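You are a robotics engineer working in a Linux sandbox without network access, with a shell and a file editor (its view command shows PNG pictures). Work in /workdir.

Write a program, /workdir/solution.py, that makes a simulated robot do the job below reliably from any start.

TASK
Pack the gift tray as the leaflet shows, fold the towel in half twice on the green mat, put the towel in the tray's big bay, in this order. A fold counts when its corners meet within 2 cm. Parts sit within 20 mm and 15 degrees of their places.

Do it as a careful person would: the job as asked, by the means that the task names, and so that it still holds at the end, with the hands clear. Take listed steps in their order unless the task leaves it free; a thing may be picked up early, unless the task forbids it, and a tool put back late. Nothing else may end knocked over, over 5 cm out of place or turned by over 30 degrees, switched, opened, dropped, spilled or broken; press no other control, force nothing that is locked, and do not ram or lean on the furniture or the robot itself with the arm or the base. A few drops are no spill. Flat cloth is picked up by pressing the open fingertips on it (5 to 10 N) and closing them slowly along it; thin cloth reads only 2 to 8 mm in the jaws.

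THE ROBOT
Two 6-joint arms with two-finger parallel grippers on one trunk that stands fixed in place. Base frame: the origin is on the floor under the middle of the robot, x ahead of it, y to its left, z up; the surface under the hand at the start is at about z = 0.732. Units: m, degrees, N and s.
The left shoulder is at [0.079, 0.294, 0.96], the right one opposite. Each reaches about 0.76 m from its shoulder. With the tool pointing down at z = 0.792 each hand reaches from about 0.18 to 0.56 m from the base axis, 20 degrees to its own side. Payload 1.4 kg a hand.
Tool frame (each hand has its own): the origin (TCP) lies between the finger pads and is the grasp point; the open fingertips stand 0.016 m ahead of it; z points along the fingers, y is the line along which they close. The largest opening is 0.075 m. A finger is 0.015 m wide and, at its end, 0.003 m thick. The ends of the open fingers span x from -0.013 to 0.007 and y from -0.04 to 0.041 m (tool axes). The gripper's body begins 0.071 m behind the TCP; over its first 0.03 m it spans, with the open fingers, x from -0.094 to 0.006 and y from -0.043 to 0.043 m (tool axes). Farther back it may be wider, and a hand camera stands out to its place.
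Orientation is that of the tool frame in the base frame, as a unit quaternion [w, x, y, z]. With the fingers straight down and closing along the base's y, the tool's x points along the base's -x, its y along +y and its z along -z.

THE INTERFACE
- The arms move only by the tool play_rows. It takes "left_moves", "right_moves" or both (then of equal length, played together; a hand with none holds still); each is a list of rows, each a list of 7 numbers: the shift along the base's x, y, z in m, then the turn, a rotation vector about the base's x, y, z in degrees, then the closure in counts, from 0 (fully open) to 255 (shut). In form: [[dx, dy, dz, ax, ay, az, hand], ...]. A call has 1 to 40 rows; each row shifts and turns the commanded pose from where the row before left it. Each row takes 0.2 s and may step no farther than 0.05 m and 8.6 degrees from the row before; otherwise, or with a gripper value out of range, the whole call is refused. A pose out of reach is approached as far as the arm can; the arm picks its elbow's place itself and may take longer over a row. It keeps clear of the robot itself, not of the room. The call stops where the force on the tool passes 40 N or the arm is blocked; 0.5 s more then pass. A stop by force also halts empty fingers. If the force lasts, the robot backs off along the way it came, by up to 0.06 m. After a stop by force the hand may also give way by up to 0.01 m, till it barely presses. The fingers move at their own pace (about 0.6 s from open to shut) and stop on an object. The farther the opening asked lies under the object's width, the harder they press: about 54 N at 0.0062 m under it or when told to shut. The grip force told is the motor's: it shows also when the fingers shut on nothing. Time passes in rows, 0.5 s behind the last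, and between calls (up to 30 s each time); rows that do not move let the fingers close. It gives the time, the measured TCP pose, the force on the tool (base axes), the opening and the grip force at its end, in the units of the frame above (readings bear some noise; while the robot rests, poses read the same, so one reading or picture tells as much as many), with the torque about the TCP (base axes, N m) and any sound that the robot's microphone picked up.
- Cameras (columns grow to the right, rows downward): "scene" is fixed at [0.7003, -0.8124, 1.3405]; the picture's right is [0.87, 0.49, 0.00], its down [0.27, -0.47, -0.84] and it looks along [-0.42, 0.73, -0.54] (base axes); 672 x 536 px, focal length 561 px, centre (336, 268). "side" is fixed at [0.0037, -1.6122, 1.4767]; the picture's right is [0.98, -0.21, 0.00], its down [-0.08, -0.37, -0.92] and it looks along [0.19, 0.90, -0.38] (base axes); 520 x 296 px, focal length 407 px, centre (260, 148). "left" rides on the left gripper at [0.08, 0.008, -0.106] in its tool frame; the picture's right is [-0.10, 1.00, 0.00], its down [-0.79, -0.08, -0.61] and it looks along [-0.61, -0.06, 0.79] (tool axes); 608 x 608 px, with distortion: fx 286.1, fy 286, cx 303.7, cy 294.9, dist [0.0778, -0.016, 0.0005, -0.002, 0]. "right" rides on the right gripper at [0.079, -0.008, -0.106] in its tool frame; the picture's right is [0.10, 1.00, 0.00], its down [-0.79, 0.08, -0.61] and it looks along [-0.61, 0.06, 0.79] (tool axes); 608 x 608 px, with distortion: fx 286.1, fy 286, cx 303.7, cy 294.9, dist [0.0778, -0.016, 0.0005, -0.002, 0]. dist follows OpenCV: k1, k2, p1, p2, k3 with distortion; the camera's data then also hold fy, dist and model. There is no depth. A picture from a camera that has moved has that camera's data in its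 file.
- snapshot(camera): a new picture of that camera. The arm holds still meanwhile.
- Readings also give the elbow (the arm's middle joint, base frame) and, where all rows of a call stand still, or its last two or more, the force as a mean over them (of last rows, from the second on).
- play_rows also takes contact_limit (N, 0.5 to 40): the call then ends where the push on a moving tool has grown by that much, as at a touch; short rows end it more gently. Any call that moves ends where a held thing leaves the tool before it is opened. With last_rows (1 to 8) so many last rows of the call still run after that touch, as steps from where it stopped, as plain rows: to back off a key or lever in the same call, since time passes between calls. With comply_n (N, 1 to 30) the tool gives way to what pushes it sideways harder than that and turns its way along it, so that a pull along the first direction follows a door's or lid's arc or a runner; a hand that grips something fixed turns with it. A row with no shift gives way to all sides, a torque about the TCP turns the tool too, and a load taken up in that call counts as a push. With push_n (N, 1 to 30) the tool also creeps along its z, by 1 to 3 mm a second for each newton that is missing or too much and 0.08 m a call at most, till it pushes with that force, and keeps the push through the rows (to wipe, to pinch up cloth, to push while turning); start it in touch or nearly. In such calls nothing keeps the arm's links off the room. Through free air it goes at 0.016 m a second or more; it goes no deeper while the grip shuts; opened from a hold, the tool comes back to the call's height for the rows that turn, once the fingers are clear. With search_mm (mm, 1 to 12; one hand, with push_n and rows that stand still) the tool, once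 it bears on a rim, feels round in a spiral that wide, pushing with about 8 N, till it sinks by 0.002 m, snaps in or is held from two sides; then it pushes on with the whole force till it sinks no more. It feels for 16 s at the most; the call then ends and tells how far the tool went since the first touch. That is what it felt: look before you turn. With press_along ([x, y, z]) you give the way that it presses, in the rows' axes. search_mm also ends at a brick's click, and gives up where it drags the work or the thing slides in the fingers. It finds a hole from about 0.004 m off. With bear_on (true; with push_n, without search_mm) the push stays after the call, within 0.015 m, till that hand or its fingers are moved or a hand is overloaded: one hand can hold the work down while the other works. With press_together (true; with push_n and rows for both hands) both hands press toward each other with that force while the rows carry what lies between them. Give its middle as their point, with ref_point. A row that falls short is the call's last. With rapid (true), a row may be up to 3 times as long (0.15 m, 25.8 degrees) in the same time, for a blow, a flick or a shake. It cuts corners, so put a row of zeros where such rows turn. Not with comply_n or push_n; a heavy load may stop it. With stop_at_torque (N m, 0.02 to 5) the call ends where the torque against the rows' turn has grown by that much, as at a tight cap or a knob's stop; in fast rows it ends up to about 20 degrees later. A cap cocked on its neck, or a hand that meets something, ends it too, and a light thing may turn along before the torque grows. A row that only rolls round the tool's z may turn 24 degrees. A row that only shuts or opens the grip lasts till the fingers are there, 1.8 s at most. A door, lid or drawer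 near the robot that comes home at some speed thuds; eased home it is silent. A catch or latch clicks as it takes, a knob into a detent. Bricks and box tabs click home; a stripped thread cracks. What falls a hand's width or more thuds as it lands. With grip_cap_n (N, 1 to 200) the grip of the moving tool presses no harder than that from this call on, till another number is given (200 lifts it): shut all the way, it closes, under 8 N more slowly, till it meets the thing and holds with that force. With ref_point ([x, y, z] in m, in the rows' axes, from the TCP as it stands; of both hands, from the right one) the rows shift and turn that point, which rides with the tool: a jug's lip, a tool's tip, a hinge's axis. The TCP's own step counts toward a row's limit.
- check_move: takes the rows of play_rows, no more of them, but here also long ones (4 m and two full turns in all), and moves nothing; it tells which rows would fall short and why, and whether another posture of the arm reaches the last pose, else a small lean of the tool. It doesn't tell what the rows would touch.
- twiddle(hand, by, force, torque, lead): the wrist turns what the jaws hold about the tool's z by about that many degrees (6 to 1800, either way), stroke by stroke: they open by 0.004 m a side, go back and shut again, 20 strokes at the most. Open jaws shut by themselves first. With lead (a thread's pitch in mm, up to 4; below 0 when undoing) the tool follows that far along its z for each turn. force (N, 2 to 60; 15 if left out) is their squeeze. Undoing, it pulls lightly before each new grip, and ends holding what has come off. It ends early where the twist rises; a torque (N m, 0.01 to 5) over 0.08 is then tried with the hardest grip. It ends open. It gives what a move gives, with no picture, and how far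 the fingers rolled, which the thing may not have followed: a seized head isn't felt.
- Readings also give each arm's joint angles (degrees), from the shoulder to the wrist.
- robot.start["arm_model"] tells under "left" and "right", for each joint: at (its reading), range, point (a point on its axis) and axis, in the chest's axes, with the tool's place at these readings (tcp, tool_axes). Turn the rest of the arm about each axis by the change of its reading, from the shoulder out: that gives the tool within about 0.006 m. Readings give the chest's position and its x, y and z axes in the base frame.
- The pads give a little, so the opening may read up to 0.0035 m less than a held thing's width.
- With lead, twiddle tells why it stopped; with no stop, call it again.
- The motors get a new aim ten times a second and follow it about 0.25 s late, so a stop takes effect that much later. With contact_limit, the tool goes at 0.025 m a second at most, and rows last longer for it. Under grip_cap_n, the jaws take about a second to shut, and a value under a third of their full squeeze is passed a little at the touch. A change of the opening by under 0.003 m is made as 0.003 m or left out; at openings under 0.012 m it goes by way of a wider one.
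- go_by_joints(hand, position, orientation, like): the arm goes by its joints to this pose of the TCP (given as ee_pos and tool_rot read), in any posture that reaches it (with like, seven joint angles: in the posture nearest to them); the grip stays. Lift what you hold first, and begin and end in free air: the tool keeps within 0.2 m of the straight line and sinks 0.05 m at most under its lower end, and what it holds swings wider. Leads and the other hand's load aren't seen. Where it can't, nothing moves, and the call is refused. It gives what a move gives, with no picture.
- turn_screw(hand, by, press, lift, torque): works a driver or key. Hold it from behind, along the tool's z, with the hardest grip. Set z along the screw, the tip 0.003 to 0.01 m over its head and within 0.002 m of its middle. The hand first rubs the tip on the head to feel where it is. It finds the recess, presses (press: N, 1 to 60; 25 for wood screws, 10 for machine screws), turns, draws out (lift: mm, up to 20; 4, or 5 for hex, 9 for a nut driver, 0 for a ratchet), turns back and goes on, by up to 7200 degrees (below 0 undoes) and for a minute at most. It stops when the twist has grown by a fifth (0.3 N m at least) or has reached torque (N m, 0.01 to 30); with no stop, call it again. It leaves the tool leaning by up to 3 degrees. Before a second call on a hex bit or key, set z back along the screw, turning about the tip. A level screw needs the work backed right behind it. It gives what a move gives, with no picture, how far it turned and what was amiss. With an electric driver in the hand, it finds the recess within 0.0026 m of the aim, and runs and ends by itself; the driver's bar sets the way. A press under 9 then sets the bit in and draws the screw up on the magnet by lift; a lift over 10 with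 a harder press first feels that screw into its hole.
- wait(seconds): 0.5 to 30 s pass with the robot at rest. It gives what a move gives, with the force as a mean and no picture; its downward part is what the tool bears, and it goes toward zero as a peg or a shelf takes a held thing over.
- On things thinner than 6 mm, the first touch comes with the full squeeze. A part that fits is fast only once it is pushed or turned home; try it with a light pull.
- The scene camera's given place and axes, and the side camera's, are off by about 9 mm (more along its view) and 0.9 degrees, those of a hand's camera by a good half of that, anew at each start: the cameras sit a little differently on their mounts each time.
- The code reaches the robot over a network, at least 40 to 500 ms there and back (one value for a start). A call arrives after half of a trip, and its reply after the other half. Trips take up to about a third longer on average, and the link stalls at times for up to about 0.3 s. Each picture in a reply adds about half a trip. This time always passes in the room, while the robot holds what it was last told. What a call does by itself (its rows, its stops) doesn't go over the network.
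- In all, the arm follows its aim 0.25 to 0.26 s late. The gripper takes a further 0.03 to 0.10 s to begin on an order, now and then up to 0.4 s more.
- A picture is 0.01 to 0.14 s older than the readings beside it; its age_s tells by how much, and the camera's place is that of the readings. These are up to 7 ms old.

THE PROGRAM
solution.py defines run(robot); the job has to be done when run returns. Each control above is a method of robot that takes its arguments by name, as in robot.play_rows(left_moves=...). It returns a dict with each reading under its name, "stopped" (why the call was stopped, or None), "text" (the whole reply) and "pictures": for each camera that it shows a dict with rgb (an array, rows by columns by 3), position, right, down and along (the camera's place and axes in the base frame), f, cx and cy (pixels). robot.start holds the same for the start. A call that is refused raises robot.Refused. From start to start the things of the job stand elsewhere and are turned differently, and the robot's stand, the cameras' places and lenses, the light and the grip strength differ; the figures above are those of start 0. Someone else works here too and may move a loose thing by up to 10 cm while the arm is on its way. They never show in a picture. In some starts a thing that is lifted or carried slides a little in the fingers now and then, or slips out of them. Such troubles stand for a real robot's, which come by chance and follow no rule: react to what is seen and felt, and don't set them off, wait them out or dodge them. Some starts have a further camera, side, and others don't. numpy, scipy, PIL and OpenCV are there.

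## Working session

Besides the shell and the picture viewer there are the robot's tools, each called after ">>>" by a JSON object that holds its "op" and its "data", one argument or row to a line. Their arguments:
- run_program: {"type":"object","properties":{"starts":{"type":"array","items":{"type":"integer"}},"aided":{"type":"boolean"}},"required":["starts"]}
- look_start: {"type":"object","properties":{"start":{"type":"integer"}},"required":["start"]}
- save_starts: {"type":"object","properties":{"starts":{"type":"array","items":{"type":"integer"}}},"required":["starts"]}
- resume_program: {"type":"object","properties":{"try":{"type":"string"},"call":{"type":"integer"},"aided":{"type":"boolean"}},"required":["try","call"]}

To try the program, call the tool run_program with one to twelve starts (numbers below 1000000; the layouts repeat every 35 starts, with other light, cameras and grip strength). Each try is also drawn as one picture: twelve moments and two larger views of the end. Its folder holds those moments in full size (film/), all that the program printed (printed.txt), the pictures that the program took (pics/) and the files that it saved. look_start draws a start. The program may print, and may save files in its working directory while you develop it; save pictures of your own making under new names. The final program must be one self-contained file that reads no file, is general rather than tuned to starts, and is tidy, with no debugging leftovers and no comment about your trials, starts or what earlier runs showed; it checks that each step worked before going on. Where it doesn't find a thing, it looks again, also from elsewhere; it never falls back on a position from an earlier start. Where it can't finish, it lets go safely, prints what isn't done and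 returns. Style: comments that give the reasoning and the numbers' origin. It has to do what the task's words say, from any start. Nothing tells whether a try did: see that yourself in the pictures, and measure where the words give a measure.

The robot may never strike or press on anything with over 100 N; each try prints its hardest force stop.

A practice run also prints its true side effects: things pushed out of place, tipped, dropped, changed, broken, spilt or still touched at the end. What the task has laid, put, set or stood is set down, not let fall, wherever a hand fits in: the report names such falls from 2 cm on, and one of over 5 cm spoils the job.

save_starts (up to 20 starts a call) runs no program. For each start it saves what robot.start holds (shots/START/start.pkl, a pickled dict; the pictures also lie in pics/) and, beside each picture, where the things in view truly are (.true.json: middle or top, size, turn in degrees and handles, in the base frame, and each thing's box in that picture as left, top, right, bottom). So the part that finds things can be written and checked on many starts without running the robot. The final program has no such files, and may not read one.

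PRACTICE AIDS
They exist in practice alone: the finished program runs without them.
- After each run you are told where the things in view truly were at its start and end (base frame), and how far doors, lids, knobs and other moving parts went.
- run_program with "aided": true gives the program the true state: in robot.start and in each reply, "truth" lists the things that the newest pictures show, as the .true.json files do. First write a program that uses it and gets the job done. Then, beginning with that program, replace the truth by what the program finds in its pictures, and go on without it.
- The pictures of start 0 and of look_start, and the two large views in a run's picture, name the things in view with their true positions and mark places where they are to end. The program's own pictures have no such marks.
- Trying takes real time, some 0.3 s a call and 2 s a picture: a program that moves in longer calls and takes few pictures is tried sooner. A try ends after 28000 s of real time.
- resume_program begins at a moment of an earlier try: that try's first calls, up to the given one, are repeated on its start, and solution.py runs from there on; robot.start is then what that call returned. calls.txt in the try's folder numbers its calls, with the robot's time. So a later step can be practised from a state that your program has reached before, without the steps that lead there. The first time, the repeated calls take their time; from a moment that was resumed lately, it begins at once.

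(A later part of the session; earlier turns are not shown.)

```bash
cd /workdir && ls && wc -l src/*.py dev/*.py
```

```text
data
dev
mont.py
pics
runs
shots
solution.py
src
src_020
start0
tools_list.py
   214 src/a_geom.py
   412 src/b_calib.py
   148 src/c_parts.py
    76 src/d_space.py
   226 src/e_arms.py
   103 src/f_survey.py
   220 src/g_sight.py
   232 src/h_scene.py
   200 src/i_plan.py
   188 src/j_pack.py
  2019 dev/_sol.py
    48 dev/aid.py
     9 dev/build.py
    21 dev/carve.py
    10 dev/chk_survey.py
    67 dev/doe.py
    17 dev/ds.py
    23 dev/e1.py
     9 dev/e10.py
    12 dev/e11.py
    24 dev/e2.py
    18 dev/e3.py
    17 dev/e4.py
     5 dev/e5.py
     8 dev/e6.py
    11 dev/e7.py
    12 dev/e8.py
    10 dev/e9.py
     9 dev/ev.py
    59 dev/fitm.py
    27 dev/geo.py
     7 dev/geo2.py
    44 dev/kin.py
    35 dev/kin_.py
    21 dev/ld.py
    24 dev/lg.py
    22 dev/lib0.py
    24 dev/mk_tw.py
    17 dev/mkdata.py
    44 dev/mot.py
    12 dev/ov.py
    67 dev/pnp.py
     9 dev/sh.py
    10 dev/sh2.py
    46 dev/spy.py
    19 dev/stereo.py
     5 dev/sub.py
    22 dev/t_cal.py
     7 dev/t_cal2.py
    24 dev/t_col.py
    36 dev/t_col2.py
    19 dev/t_ev.py
    13 dev/t_find.py
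    45 dev/t_fit.py
    18 dev/t_held.py
     8 dev/t_lr.py
     5 dev/t_pk.py
    41 dev/t_plan.py
    14 dev/t_rest.py
     8 dev/t_rest2.py
    18 dev/t_show.py
    12 dev/t_show2.py
    16 dev/t_sur.py
     9 dev/t_tc.py
    19 dev/t_tw.py
     2 dev/t_tw2.py
     7 dev/t_tw3.py
    21 dev/t_wb.py
    20 dev/t_x.py
    13 dev/t_z.py
    29 dev/truthsight.py
   105 dev/tw.py
  5391 total
```

```bash
cd /workdir && cat src/a_geom.py src/b_calib.py
```

```text
"""Pack the bath-set gift tray, fold the towel twice and lay it in the tray's big bay.

The readings put a hand up to some degrees off, so the program first calibrates both arms and
their cameras on the mat and the tray, and then plans in true coordinates (m, degrees).
"""
import collections
import functools
import itertools
import math

import cv2
import numpy as np
from scipy import ndimage, spatial

HANDS = ("left", "right")
UP = np.array([0.0, 0.0, 1.0])

# Sizes of the things of the job. Heights are above the floor.
TABLE_Z = 0.730
MAT_Z = 0.732
MAT_HALF = np.array([0.160, 0.210])
TRAY_HALF = np.array([0.135, 0.185])
TRAY_TOP_Z = 0.766
TRAY_FLOOR_Z = 0.735


class Trouble(Exception):
    """A step of the job could not be done."""


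# ---------------------------------------------------------------------------------------------
# Poses and kinematics
# ---------------------------------------------------------------------------------------------

def rotation(vector):
    return cv2.Rodrigues(np.radians(np.asarray(vector, float)))[0]


def rotation_vector(matrix):
    return np.degrees(cv2.Rodrigues(np.ascontiguousarray(matrix))[0].ravel())


def rot_x(angle):
    c, s = math.cos(math.radians(angle)), math.sin(math.radians(angle))
    return np.array([[1, 0, 0], [0, c, -s], [0, s, c]])


def rot_y(angle):
    c, s = math.cos(math.radians(angle)), math.sin(math.radians(angle))
    return np.array([[c, 0, s], [0, 1, 0], [-s, 0, c]])


def rot_z(angle):
    c, s = math.cos(math.radians(angle)), math.sin(math.radians(angle))
    return np.array([[c, -s, 0], [s, c, 0], [0, 0, 1]])


def wrap(angle, period=360.0):
    return (angle + period / 2) % period - period / 2


def unit(vector):
    return vector / np.maximum(np.linalg.norm(vector, axis=-1, keepdims=True), 1e-12)


def pose(position, axes=None):
    result = np.eye(4)
    result[:3, 3] = position
    if axes is not None:
        result[:3, :3] = axes
    return result


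def flat_pose(x, y, z, yaw):
    return pose((x, y, z), rot_z(yaw))


def yaw_of(frame):
    return math.degrees(math.atan2(frame[1, 0], frame[0, 0]))


def inverse(frame):
    return pose(-frame[:3, :3].T @ frame[:3, 3], frame[:3, :3].T)


def carry(frame, points):
    """Points given in a frame, in that frame's parent."""
    return np.asarray(points, float) @ frame[:3, :3].T + frame[:3, 3]


def shifted(frame, shift):
    return pose(frame[:3, 3] + shift, frame[:3, :3])


def blend(a, b, share):
    turn = rotation(share * rotation_vector(b[:3, :3] @ a[:3, :3].T))
    return pose(a[:3, 3] + share * (b[:3, 3] - a[:3, 3]), turn @ a[:3, :3])


def gap(a, b):
    """Distance and angle between two poses."""
    return (np.linalg.norm(b[:3, 3] - a[:3, 3]),
            np.linalg.norm(rotation_vector(b[:3, :3] @ a[:3, :3].T)))


def box_corners(low, high):
    return np.array(list(itertools.product(*zip(low, high))), float)


def box_surface(low, high, spacing):
    """Points on the faces of a box."""
    lines = [np.linspace(a, b, 2 + int((b - a) / spacing)) for a, b in zip(low, high)]
    points = np.stack(np.meshgrid(*lines, indexing="ij"), -1).reshape(-1, 3)
    return points[(np.isclose(points, low) | np.isclose(points, high)).any(1)]


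def tool_axes(heading, tilt, bank=0.0):
    """Fingers down, the camera looking towards `heading`, the fingers tilted that way by `tilt`.

    Without bank the closing line stays level, so both fingertips are equally high.
    """
    return rot_z(heading) @ rot_y(-tilt) @ rot_x(bank) @ np.diag([-1.0, 1.0, -1.0])


def tip_pose(point, heading, tilt, bank=0.0):
    """The tool's pose with the middle between its fingertips' lower edges at this point."""
    axes = tool_axes(heading, tilt, bank)
    return pose(point - axes @ (np.clip(tilt, -3, 3) * 0.001, 0, FINGERTIP_Z), axes)


# Link lengths and joint ranges as arm_model gives them (its locked third joint is left out).
SHOULDER_OFFSET, UPPER_ARM, FOREARM, WRIST_LINK = 0.020, 0.2640, 0.2522, 0.0740
FOREARM_BEND = 13.75
TCP_FROM_WRIST = np.array([0.0437, 0.0, 0.1663])
JOINT_RANGE = np.array([[-148, 173], [-88, 118], [2, 175], [-88, 88], [2, 178], [-118, 118]], float)
MIRROR = {"left": -1.0, "right": 1.0}
ARM_BASE = {"left": np.array([0.06, 0.30, 0.96]), "right": np.array([0.06, -0.30, 0.96])}


def arm_chain(hand, joints):
    """The tool's pose, a point on each joint's axis, and each joint's axis."""
    side = MIRROR[hand]
    plane = rot_z(side * joints[0])
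    shoulder = ARM_BASE[hand] + plane[:, 0] * SHOULDER_OFFSET
    elbow = shoulder + plane @ rot_y(joints[1])[:, 2] * UPPER_ARM
    pitch = elbow + plane @ rot_y(joints[1] + joints[2] - FOREARM_BEND)[:, 2] * FOREARM
    link = plane @ rot_y(joints[1] + joints[2] + joints[3])
    wrist = pitch + link[:, 2] * WRIST_LINK
    axes = link @ rot_x(side * (joints[4] - 90)) @ rot_z(side * joints[5])
    across = plane[:, 1]
    return (pose(wrist + axes @ TCP_FROM_WRIST, axes),
            np.array([ARM_BASE[hand], shoulder, elbow, pitch, wrist, wrist]),
            np.array([side * UP, across, across, across, side * link[:, 0], side * axes[:, 2]]))


def solve_arm(hand, tools):
    """The joint angles (elbow up) for one tool pose or an array of them; NaN where too far away."""
    side = MIRROR[hand]
    x, y, z = np.moveaxis(tools[..., :3, 3] - tools[..., :3, :3] @ TCP_FROM_WRIST - ARM_BASE[hand], -1, 0)
    bearing = np.arctan2(y, x)
    # The tool's axes as seen in the arm's own upright plane.
    c, s = np.cos(bearing)[..., None], np.sin(bearing)[..., None]
    ahead = c * tools[..., 0, :3] + s * tools[..., 1, :3]
    aside = c * tools[..., 1, :3] - s * tools[..., 0, :3]
    pitch = np.arctan2(ahead[..., 2], tools[..., 2, 2]) % (2 * np.pi)
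    swing = -np.arcsin(np.clip(aside[..., 2], -1, 1))
    roll = np.arctan2(aside[..., 0], aside[..., 1])
    out = np.hypot(x, y) - SHOULDER_OFFSET - WRIST_LINK * np.sin(pitch)
    up = z - WRIST_LINK * np.cos(pitch)
    cosine = (out ** 2 + up ** 2 - UPPER_ARM ** 2 - FOREARM ** 2) / (2 * UPPER_ARM * FOREARM)
    bend = np.arccos(np.where(np.abs(cosine) <= 1, cosine, np.nan))
    shoulder = np.arctan2(out, up) - np.arctan2(FOREARM * np.sin(bend), UPPER_ARM + FOREARM * cosine)
    elbow = bend + math.radians(FOREARM_BEND)
    return np.degrees(np.stack([side * bearing, shoulder, elbow, pitch - shoulder - elbow,
                                np.pi / 2 + side * swing, side * roll], -1))


def joint_room(joints):
    """Degrees to the nearest joint limit.

    An elbow within 16 degrees of straight counts as one: there the arm swings and misreads forces.
    """
    room = np.minimum(joints - JOINT_RANGE[:, 0], JOINT_RANGE[:, 1] - joints).min(-1)
    return np.nan_to_num(np.minimum(room, joints[..., 2] - FOREARM_BEND - 16), nan=-180.0)


def gravity_torques(tool, points, axes):
    """Rough torque of the arm's own weight about each joint (N m), from masses of a light arm."""
    masses = np.array([1.2, 0.5, 0.6, 0.4, 0.4, 0.7])
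    places = np.array([(points[1] + points[2]) / 2, points[2], (points[2] + points[3]) / 2,
                       points[3], points[4], points[4] + tool[:3, :3] @ (0.01, 0.0, 0.07)])
    beyond = np.arange(6) >= np.array([0, 0, 2, 4, 5, 5])[:, None]
    lever = (beyond * masses) @ places - (beyond @ masses)[:, None] * points
    return 9.81 * (lever[:, 0] * axes[:, 1] - lever[:, 1] * axes[:, 0])


# One finger, seen from the side and from the camera (tool axes, stereo from two openings):
# for each z, the x of its flaring far edge and its thickness. Its near edge is straight.
FINGER_NEAR_X = 0.0055
FINGERTIP_Z = 0.016
FINGER_Z = np.array([16, 10, 2, -4, -9, -14, -20, -26, -34, -42, -49, -55, -60]) * 1e-3
FINGER_FAR_X = np.array([-6, -10.5, -18.5, -24, -28.5, -33.5, -38, -44, -53, -64, -77, -90, -92]) * 1e-3
FINGER_THICKNESS = np.array([3.2, 3.9, 5.3, 6.4, 7.3, 8.6, 10.3, 12.8, 16.3, 19.0, 21.8, 23.6, 24]) * 1e-3
FINGER_PAD = 0.001      # the visible inner face lies this far behind the opening that is read
OPEN = 0.075


def finger_points(opening, side):
    """Corners of one finger's cross-sections: (section, corner, xyz), outer corners first."""
    inner = np.full_like(FINGER_Z, side * (opening / 2 + FINGER_PAD))
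    outer = side * (opening / 2 + FINGER_THICKNESS)
    near = np.full_like(FINGER_Z, FINGER_NEAR_X)
    return np.stack([np.c_[near, outer, FINGER_Z], np.c_[FINGER_FAR_X, outer, FINGER_Z],
                     np.c_[FINGER_FAR_X, inner, FINGER_Z], np.c_[near, inner, FINGER_Z]], axis=1)


# ---------------------------------------------------------------------------------------------
# Pictures
# ---------------------------------------------------------------------------------------------

def sample(image, pixels):
    """Bilinear values of an image at a two-dimensional array of pixel positions."""
    pixels = pixels.astype(np.float32)
    return cv2.remap(image, pixels[..., 0], pixels[..., 1], cv2.INTER_LINEAR,
                     borderMode=cv2.BORDER_CONSTANT)


def disc(radius):
    return cv2.getStructuringElement(cv2.MORPH_ELLIPSE, (2 * radius + 1, 2 * radius + 1))


def grown(mask, radius):
    return cv2.dilate(mask.astype(np.uint8), disc(radius)) > 0


def opened(mask, radius):
    return cv2.morphologyEx(mask.astype(np.uint8), cv2.MORPH_OPEN, disc(radius)) > 0


def fill_hull(image, pixels, value):
    hull = cv2.convexHull(np.round(np.clip(pixels, -3e4, 3e4) * 16).astype(np.int32))
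    cv2.fillConvexPoly(image, hull, value, cv2.LINE_8, 4)


def outline_points(colours, inside, outside, least_area):
    """Points, to a fraction of a pixel, where a region of one kind borders on another."""
    inside = opened(inside, 1).astype(np.uint8)
    height, width = inside.shape
    steps = np.arange(-4, 4.01, 0.5)
    found = [np.zeros((0, 2))]
    for contour in cv2.findContours(inside, cv2.RETR_LIST, cv2.CHAIN_APPROX_NONE)[0]:
        if cv2.contourArea(contour) < least_area:
            continue
        points = contour[:, 0].astype(float)
        along = unit(np.roll(points, -5, 0) - np.roll(points, 5, 0))
        points, normals = points[::3], np.c_[-along[::3, 1], along[::3, 0]]
        keep = (points.min(1) > 7) & (points[:, 0] < width - 8) & (points[:, 1] < height - 8)
        beside = np.round(points + 5 * normals).astype(int)
        keep[keep] = outside[beside[keep, 1], beside[keep, 0]]
        points, normals = points[keep], normals[keep]
        if not len(points):
            continue
        # The edge lies where the share of the inner colour along the normal adds up to.
        values = sample(colours, points[:, None] + normals[:, None] * steps[:, None])
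        outer = values[:, -2:].mean(1)
        step = values[:, :2].mean(1) - outer
        share = np.einsum("nkc,nc->nk", values - outer[:, None], step)
        share = np.clip(share / ((step ** 2).sum(1)[:, None] + 1e-6), 0, 1)
        found.append(points + normals * (share.sum(1) * 0.5 - 4.25)[:, None])
    return np.vstack(found)


class View:
    """One picture with its lens and its place; for a hand camera also the arm's state."""

    def __init__(self, picture, hand=None, joints=None, slack=None, opening=None):
        self.rgb = picture["rgb"]
        self.height, self.width = self.rgb.shape[:2]
        self.focus = np.array([picture["f"], picture.get("fy", picture["f"])], float)
        self.centre = np.array([picture["cx"], picture["cy"]], float)
        self.distortion = np.array(picture.get("dist", np.zeros(5)), float)
        u, _, v = np.linalg.svd(np.array([picture[k] for k in ("right", "down", "along")]).T)
        self.camera = pose(picture["position"], u @ v)
        self.hand, self.joints, self.slack, self.opening = hand, joints, slack, opening
        self.tool = None
        self.clear = np.ones((self.height, self.width), bool)    # not hidden by the own hand

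    def classify(self, gains):
        """Sort the pixels by colour shares, which shade and exposure leave alone."""
        self.colours = cv2.GaussianBlur(self.rgb.astype(np.float32), (0, 0), 1.0)
        self.colours = self.colours * gains.astype(np.float32) + 4     # 4 calms the dark pixels
        self.brightness = self.colours.sum(2)
        self.shares = self.colours / self.brightness[..., None]
        self.steps = np.hypot(*np.gradient(np.log(self.brightness)))      # per pixel
        r, g, b = np.moveaxis(self.shares, 2, 0)
        self.green = (g - r > 0.04) & (g - b > 0.02)
        self.wood = (g - b > 0.075) & (r - g > 0.035) & (g - b < 0.14 + 0.6 * (r - g))
        self.table = (r - g > 0.05) & (g - b < 0.045)
        self.blue = (b - r > 0.07) & (b > g)

    def pixels_of(self, local):
        """Pixels of points in the camera's frame; those behind it land far outside."""
        x, y = np.moveaxis(local[..., :2] / np.maximum(local[..., 2:], 1e-4), -1, 0)
        k1, k2, p1, p2, k3 = self.distortion
        r2 = np.minimum(x * x + y * y, 2.6)      # the lens model ends at the picture's corners
        radial = 1 + r2 * (k1 + r2 * (k2 + r2 * k3))
        xc, yc = np.clip(x, -1.6, 1.6), np.clip(y, -1.6, 1.6)
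        bent = np.stack([x * radial + 2 * p1 * xc * yc + p2 * (r2 + 2 * xc * xc),
                         y * radial + p1 * (r2 + 2 * yc * yc) + 2 * p2 * xc * yc], -1)
        return bent * self.focus + self.centre

    def project(self, points):
        return self.pixels_of((np.asarray(points, float) - self.camera[:3, 3]) @ self.camera[:3, :3])

    def depths(self, points):
        return (np.asarray(points, float) - self.camera[:3, 3]) @ self.camera[:3, 2]

    def shows(self, point):
        """How large things look at this point (1/m); 0 if it is out of sight."""
        column, row = np.round(self.project(point)).astype(int)
        inside = 20 < column < self.width - 20 and 20 < row < self.height - 20
        return 1 / np.linalg.norm(point - self.camera[:3, 3]) if inside and self.clear[row, column] else 0.0

    def rays(self, pixels):
        """Directions through pixels, in the camera's frame, scaled to a depth of 1."""
        pixels = np.asarray(pixels, float).reshape(-1, 2)
        rays = np.c_[(pixels - self.centre) / self.focus, np.ones(len(pixels))]
        for _ in range(6):
            rays[:, :2] += (pixels - self.pixels_of(rays)) / self.focus / 1.1
        return rays

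    def on_plane(self, pixels, z):
        rays = self.rays(pixels) @ self.camera[:3, :3].T
        depth = (z - self.camera[2, 3]) / np.minimum(rays[:, 2:], -1e-3)
        return self.camera[:3, 3] + rays * depth

    def mask_hand(self, mount):
        """Mark what the fingers and the gripper's body hide."""
        hidden = np.zeros((self.height, self.width), np.uint8)
        to_camera = inverse(mount)
        for side in (-1, 1):
            finger = self.pixels_of(carry(to_camera, finger_points(self.opening, side)))
            for first in range(0, len(finger) - 1, 3):
                fill_hull(hidden, finger[first:first + 4].reshape(-1, 2), 1)
        # Everything below the fingers' bases in the picture is the gripper, or of no use.
        edge = [(FINGER_NEAR_X, y, -0.053) for y in np.linspace(-0.11, 0.11, 12)]
        below = np.vstack([self.pixels_of(carry(to_camera, edge)),
                           [(2 * self.width, 2 * self.height), (-self.width, 2 * self.height)]])
        cv2.fillPoly(hidden, [np.round(below).astype(np.int32)], 1)
        self.clear = ~grown(hidden, 3)

    def fixture_edges(self):
        """Rays along the outlines of the mat and of the tray."""
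        table = self.table & self.clear
        mat = outline_points(self.colours, self.green & self.clear, table, 300)
        tray = outline_points(self.colours, self.wood & self.clear,
                              table | (self.green & self.clear), 3000)
        return self.rays(mat), self.rays(tray)


class Grid:
    """A map of the table top as an array with x along its rows and y along its columns."""

    def __init__(self, low, high, cell):
        self.low, self.cell = np.array(low, float), cell
        xs, ys = (np.arange(a, b, cell) for a, b in zip(low, high))
        self.points = np.stack(np.meshgrid(xs, ys, indexing="ij"), -1)
        self.shape = self.points.shape[:2]

    def lookup(self, view, z):
        """The pixel of every cell at height z."""
        return view.project(np.dstack([self.points, np.full(self.shape, z)]))

    def gather(self, views, z, layer):
        """Per cell, the sum over the views of layer(view) where the cell is in sight."""
        return sum(sample((layer(view) * view.clear).astype(np.float32), self.lookup(view, z))
                   for view in views)

    def index(self, points):
        cells = np.round((np.asarray(points)[..., :2] - self.low) / self.cell).astype(int)
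        return (np.clip(cells[..., 0], 0, self.shape[0] - 1),
                np.clip(cells[..., 1], 0, self.shape[1] - 1))

    def local(self, frame):
        """The cells' x and y in a frame that lies flat."""
        return (self.points - frame[:2, 3]) @ frame[:2, :2]


TABLE_GRID = Grid((0.0, -0.95), (1.0, 0.85), 0.005)


def find_rectangle(evidence, half, yaws=range(-88, 92, 4)):
    """The place (x, y, yaw) of a rectangle of known size with most evidence in it, least around."""
    border = 0.025
    reach = int(np.linalg.norm(half + border) / TABLE_GRID.cell) + 1
    offsets = np.stack(np.mgrid[-reach:reach + 1, -reach:reach + 1], -1) * TABLE_GRID.cell
    best = (-math.inf, None)
    for yaw in yaws:
        outside = (np.abs(offsets @ rot_z(yaw)[:2, :2]) - half).max(-1)
        inside, around = outside <= 0, (outside > 0) & (outside <= border)
        score = cv2.filter2D(np.clip(evidence, -1, 1).astype(np.float32), -1,
                             (inside / inside.sum() - around / around.sum() / 2).astype(np.float32),
                             borderType=cv2.BORDER_CONSTANT)
        cell = np.unravel_index(score.argmax(), score.shape)
        if score[cell] > best[0]:
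            best = (score[cell], np.append(TABLE_GRID.points[cell], yaw))
    return best[1]


# ---------------------------------------------------------------------------------------------
# Calibration
# ---------------------------------------------------------------------------------------------

# Per arm: joint offsets (degrees), sag (degrees per N m), turn (degrees) and shift (mm) of its
# base, turn and shift of the camera on its mount. Typical values and spreads of this robot:
OFFSET, SAG, BASE_TURN, BASE_SHIFT = slice(0, 6), slice(6, 12), slice(12, 15), slice(15, 18)
MOUNT_TURN, MOUNT_SHIFT, MOUNT = slice(18, 21), slice(21, 24), slice(18, 24)
ARM_TYPICAL = np.array([0] * 6 + [0, 0.04, 0.1, 0.65, 1.0, 0] + [0, -0.8, 0] + [0] * 9, float)
ARM_SPREAD = np.array([0.8, 1.2, 1.2, 2.5, 2.0, 1.2] + [0.01, 0.08, 0.15, 0.5, 0.6, 0.5]
                      + [0.3, 0.5, 0.3] + [8, 4, 4] + [0.6] * 3 + [5, 5, 9], float)
BACKLASH = np.array([0.12, 0.07, 0.03, 0.02, 0.04, 0.03])    # degrees that a joint trails
JOINT_SCATTER = 0.06    # degrees per joint that this model leaves unexplained
EDGE_NOISE = 1.2        # px; far above the scatter, as neighbouring edge points err together


def nominal_mount(hand):
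    """The hand camera's pose in the tool frame, as the robot's description gives it."""
    side = MIRROR[hand]
    along = unit(np.array([-0.609, 0.060 * side, 0.791]))
    right = unit(np.cross(along, np.cross([0.098 * side, 0.995, 0.0], along)))
    return pose((0.0795, -0.0077 * side, -0.1063), np.c_[right, np.cross(along, right), along])


def moved_mount(hand, change):
    mount = nominal_mount(hand)
    return pose(mount[:3, 3] + change[3:] * 1e-3, rotation(change[:3]) @ mount[:3, :3])


def fit_mount(hand, views):
    """Find the camera on its mount from the outline of the open fingers in its own pictures.

    Averaged over the views, the background is a coloured blur and the fingers stay dark grey.
    Returns the mount's turn and shift, and their covariance.
    """
    view = views[0]
    image = np.mean([3 * v.colours.max(2) - 2 * v.colours.min(2) for v in views], axis=0)
    image = np.log(image).astype(np.float32)
    starts, ends = [], []
    for side in (-1, 1):
        finger = finger_points(OPEN, side)
        # Round the silhouette: up the near outer edge, over the tip, down the far inner edge.
        line = np.vstack([finger[10::-1, 0], finger[:1, 3], finger[:7, 2]])[::side]
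        for a, b in zip(line, line[1:]):
            count = 1 + int(np.linalg.norm(b - a) / 0.002)
            starts += [a + (b - a) * (k + 0.4) / count for k in range(count)]
            ends += [a + (b - a) * (k + 0.6) / count for k in range(count)]

    def outline(change):
        to_camera = inverse(moved_mount(hand, change))
        a, b = (view.pixels_of(carry(to_camera, points)) for points in (starts, ends))
        along = unit(b - a)
        return (a + b) / 2, np.c_[-along[:, 1], along[:, 0]]

    def contrast(shift):
        points, normals = outline(np.r_[0, 0, 0, shift])
        values = sample(image, points[:, None] + normals[:, None] * np.array([[-4], [4]]))
        return np.clip(values[:, 1] - values[:, 0], -0.5, 0.5).mean()

    # The mount is mostly off along the view, so search that way farthest.
    axes = nominal_mount(hand)[:3, :3]
    shifts = itertools.product(np.arange(-15, 16, 2.5), np.arange(-15, 16, 2.5), range(-28, 29, 4))
    change = np.r_[0, 0, 0, max((axes @ shift for shift in shifts), key=contrast)]
    prior = np.diag(ARM_SPREAD[MOUNT] ** -2)
    for reach in (7, 5, 3, 2, 2):
        points, normals = outline(change)
        steps = np.arange(-reach, reach + 0.01, 0.5)
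        rise = np.diff(np.exp(sample(image, points[:, None] + normals[:, None] * steps[:, None])))
        weights = np.maximum(rise - 0.4 * rise.max(1, keepdims=True), 0) + 1e-9
        misses = weights @ (steps[1:] - 0.25) / weights.sum(1)
        slopes = np.array([((outline(change + 0.01 * e)[0] - points) * normals).sum(1) / 0.01
                           for e in np.eye(6)]).T
        trust = 1 / (1 + (2 * misses / reach) ** 2) / 2.0 ** 2
        information = slopes.T @ (slopes * trust[:, None]) + prior
        change = change + np.linalg.solve(information, slopes.T @ (trust * misses) - prior @ change)
    return change, np.linalg.inv(information)


def outline_misses(camera, rays, place, half, heights):
    """By how many pixels rays pass outside the silhouette of an upright box at (x, y, yaw)."""
    rays = rays @ camera[:3, :3].T
    sides = []
    for z in heights:
        depth = (z - camera[2, 3]) / np.minimum(rays[:, 2:], -1e-3)
        local = (camera[:2, 3] + rays[:, :2] * depth - place[:2]) @ rot_z(place[2])[:2, :2]
        sides.append(np.c_[local - half, -local - half] / depth)
    return 286 * np.min(sides, axis=0).max(1)


class Calibration:
    """What is known of both arms' errors and of where the mat and the tray lie.

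    Every picture that shows their outlines refines it, as in a Kalman filter.
    """
    ARM = {"left": slice(0, 24), "right": slice(24, 48)}
    MAT, TRAY = slice(48, 51), slice(51, 54)      # x and y in mm, yaw in degrees

    def __init__(self):
        self.state = np.r_[ARM_TYPICAL, ARM_TYPICAL, np.zeros(6)]
        self.covariance = np.diag(np.r_[ARM_SPREAD, ARM_SPREAD, [40, 40, 8] * 2] ** 2)

    def place(self, which):
        return self.state[which] * (1e-3, 1e-3, 1)

    @property
    def mat(self):
        x, y, yaw = self.place(self.MAT)
        return flat_pose(x, y, MAT_Z, yaw)

    @property
    def tray(self):
        x, y, yaw = self.place(self.TRAY)
        return flat_pose(x, y, TRAY_FLOOR_Z, yaw)

    def reset(self, which, values, covariance):
        self.state[which] = values
        self.covariance[which, :] = self.covariance[:, which] = 0
        self.covariance[which, which] = covariance

    def loosen_tray(self, shift, turn):
        self.covariance[self.TRAY, self.TRAY] += np.diag([shift, shift, turn]) ** 2

    def set_mount(self, hand, change, covariance):
        first = self.ARM[hand].start
        self.reset(slice(first + MOUNT.start, first + MOUNT.stop), change, covariance)

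    def mount(self, hand):
        return moved_mount(hand, self.state[self.ARM[hand]][MOUNT])

    def base(self, hand):
        errors = self.state[self.ARM[hand]]
        turn = rotation(errors[BASE_TURN])
        return pose(ARM_BASE[hand] - turn @ ARM_BASE[hand] + errors[BASE_SHIFT] * 1e-3, turn)

    def joint_errors(self, hand, joints):
        errors = self.state[self.ARM[hand]]
        return errors[OFFSET] + errors[SAG] * gravity_torques(*arm_chain(hand, joints))

    def true_tool(self, hand, joints, slack=0.0):
        """Where the tool truly is at these joint readings."""
        true_joints = joints + self.joint_errors(hand, joints) + slack
        return self.base(hand) @ arm_chain(hand, true_joints)[0]

    def rough_joints(self, hand, tools):
        """For an array of tool poses, the joint readings, leaving out the arm's sag."""
        return solve_arm(hand, inverse(self.base(hand)) @ tools) - self.state[self.ARM[hand]][OFFSET]

    def joints_for(self, hand, tool):
        """The joint readings at which the tool truly has this pose; NaN if it is out of reach."""
        joints = self.rough_joints(hand, tool)
        if np.isnan(joints).any():
            return joints
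        return joints - self.state[self.ARM[hand]][SAG] * gravity_torques(*arm_chain(hand, joints))

    def locate(self, view, scatter=0.0):
        view.tool = self.true_tool(view.hand, view.joints, view.slack + scatter)
        view.camera = view.tool @ self.mount(view.hand)

    def camera_slopes(self, view):
        """How each error of the arm turns (degrees) and shifts (mm) the view's camera."""
        chain = arm_chain(view.hand, view.joints)

        def turns(axes, points):
            return np.c_[axes, np.cross(axes, view.camera[:3, 3] - points) * math.radians(1e3)].T

        def shifts(axes):
            return np.c_[np.zeros((3, 3)), axes].T

        joints, tool = turns(chain[2], chain[1]), view.tool[:3, :3].T
        return np.hstack([joints, joints * gravity_torques(*chain),
                          turns(np.eye(3), ARM_BASE[view.hand]), shifts(np.eye(3)),
                          turns(tool, view.camera[:3, 3]), shifts(tool)])

    def misses(self, view, edges, change=np.zeros(12)):
        """Misses of the mat's and the tray's outline, after a change of camera and places."""
        camera = pose(view.camera[:3, 3] + change[3:6] * 1e-3,
                      rotation(change[:3]) @ view.camera[:3, :3])
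        mat, tray = (self.place(which) + step * (1e-3, 1e-3, 1)
                     for which, step in ((self.MAT, change[6:9]), (self.TRAY, change[9:])))
        return (outline_misses(camera, edges[0], mat, MAT_HALF, [MAT_Z]),
                outline_misses(camera, edges[1], tray, TRAY_HALF, [TABLE_Z, TRAY_TOP_Z]))

    def refine(self, views, tolerances, with_tray=True, expected=None):
        """Fit the state to the outlines in the views, with ever tighter tolerances (px).

        The state is expected to be as it is, unless told otherwise. Returns the remaining misses
        on the mat and on the tray.
        """
        edges = [(mat, tray if with_tray else tray[:0]) for mat, tray in map(View.fixture_edges, views)]
        size = len(self.state)
        estimate = np.r_[self.state, np.zeros(6 * len(views))]
        before = estimate if expected is None else np.r_[expected, estimate[size:]]
        prior = np.eye(len(before)) / JOINT_SCATTER ** 2
        prior[:size, :size] = np.linalg.inv(self.covariance)
        for tolerance in tolerances:
            information, pull = prior.copy(), prior @ (before - estimate)
            for k, view in enumerate(views):
                own = slice(size + 6 * k, size + 6 * k + 6)
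                self.locate(view, estimate[own])
                misses = np.concatenate(self.misses(view, edges[k]))
                slopes = np.array([np.concatenate(self.misses(view, edges[k], 0.01 * e)) - misses
                                   for e in np.eye(12)]).T / 0.01
                trust = 1 / (1 + (misses / tolerance) ** 2) ** 2
                trust /= max(EDGE_NOISE, tolerance / 2) ** 2
                link = np.zeros((12, len(before)))
                link[:6, self.ARM[view.hand]] = self.camera_slopes(view)
                link[:6, own] = link[:6, self.ARM[view.hand]][:, OFFSET]
                link[6:, self.MAT.start:size] = np.eye(6)
                information += link.T @ (slopes.T @ (slopes * trust[:, None])) @ link
                pull -= link.T @ (slopes.T @ (trust * misses))
            estimate = estimate + np.linalg.solve(information, pull)
            self.state = estimate[:size].copy()
        self.covariance = np.linalg.inv(information)[:size, :size]
        for k, view in enumerate(views):
            self.locate(view, estimate[size + 6 * k:size + 6 * k + 6])
        misses = [self.misses(view, edge) for view, edge in zip(views, edges)]
        return [np.abs(np.concatenate(kind)) for kind in zip(*misses)]
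```

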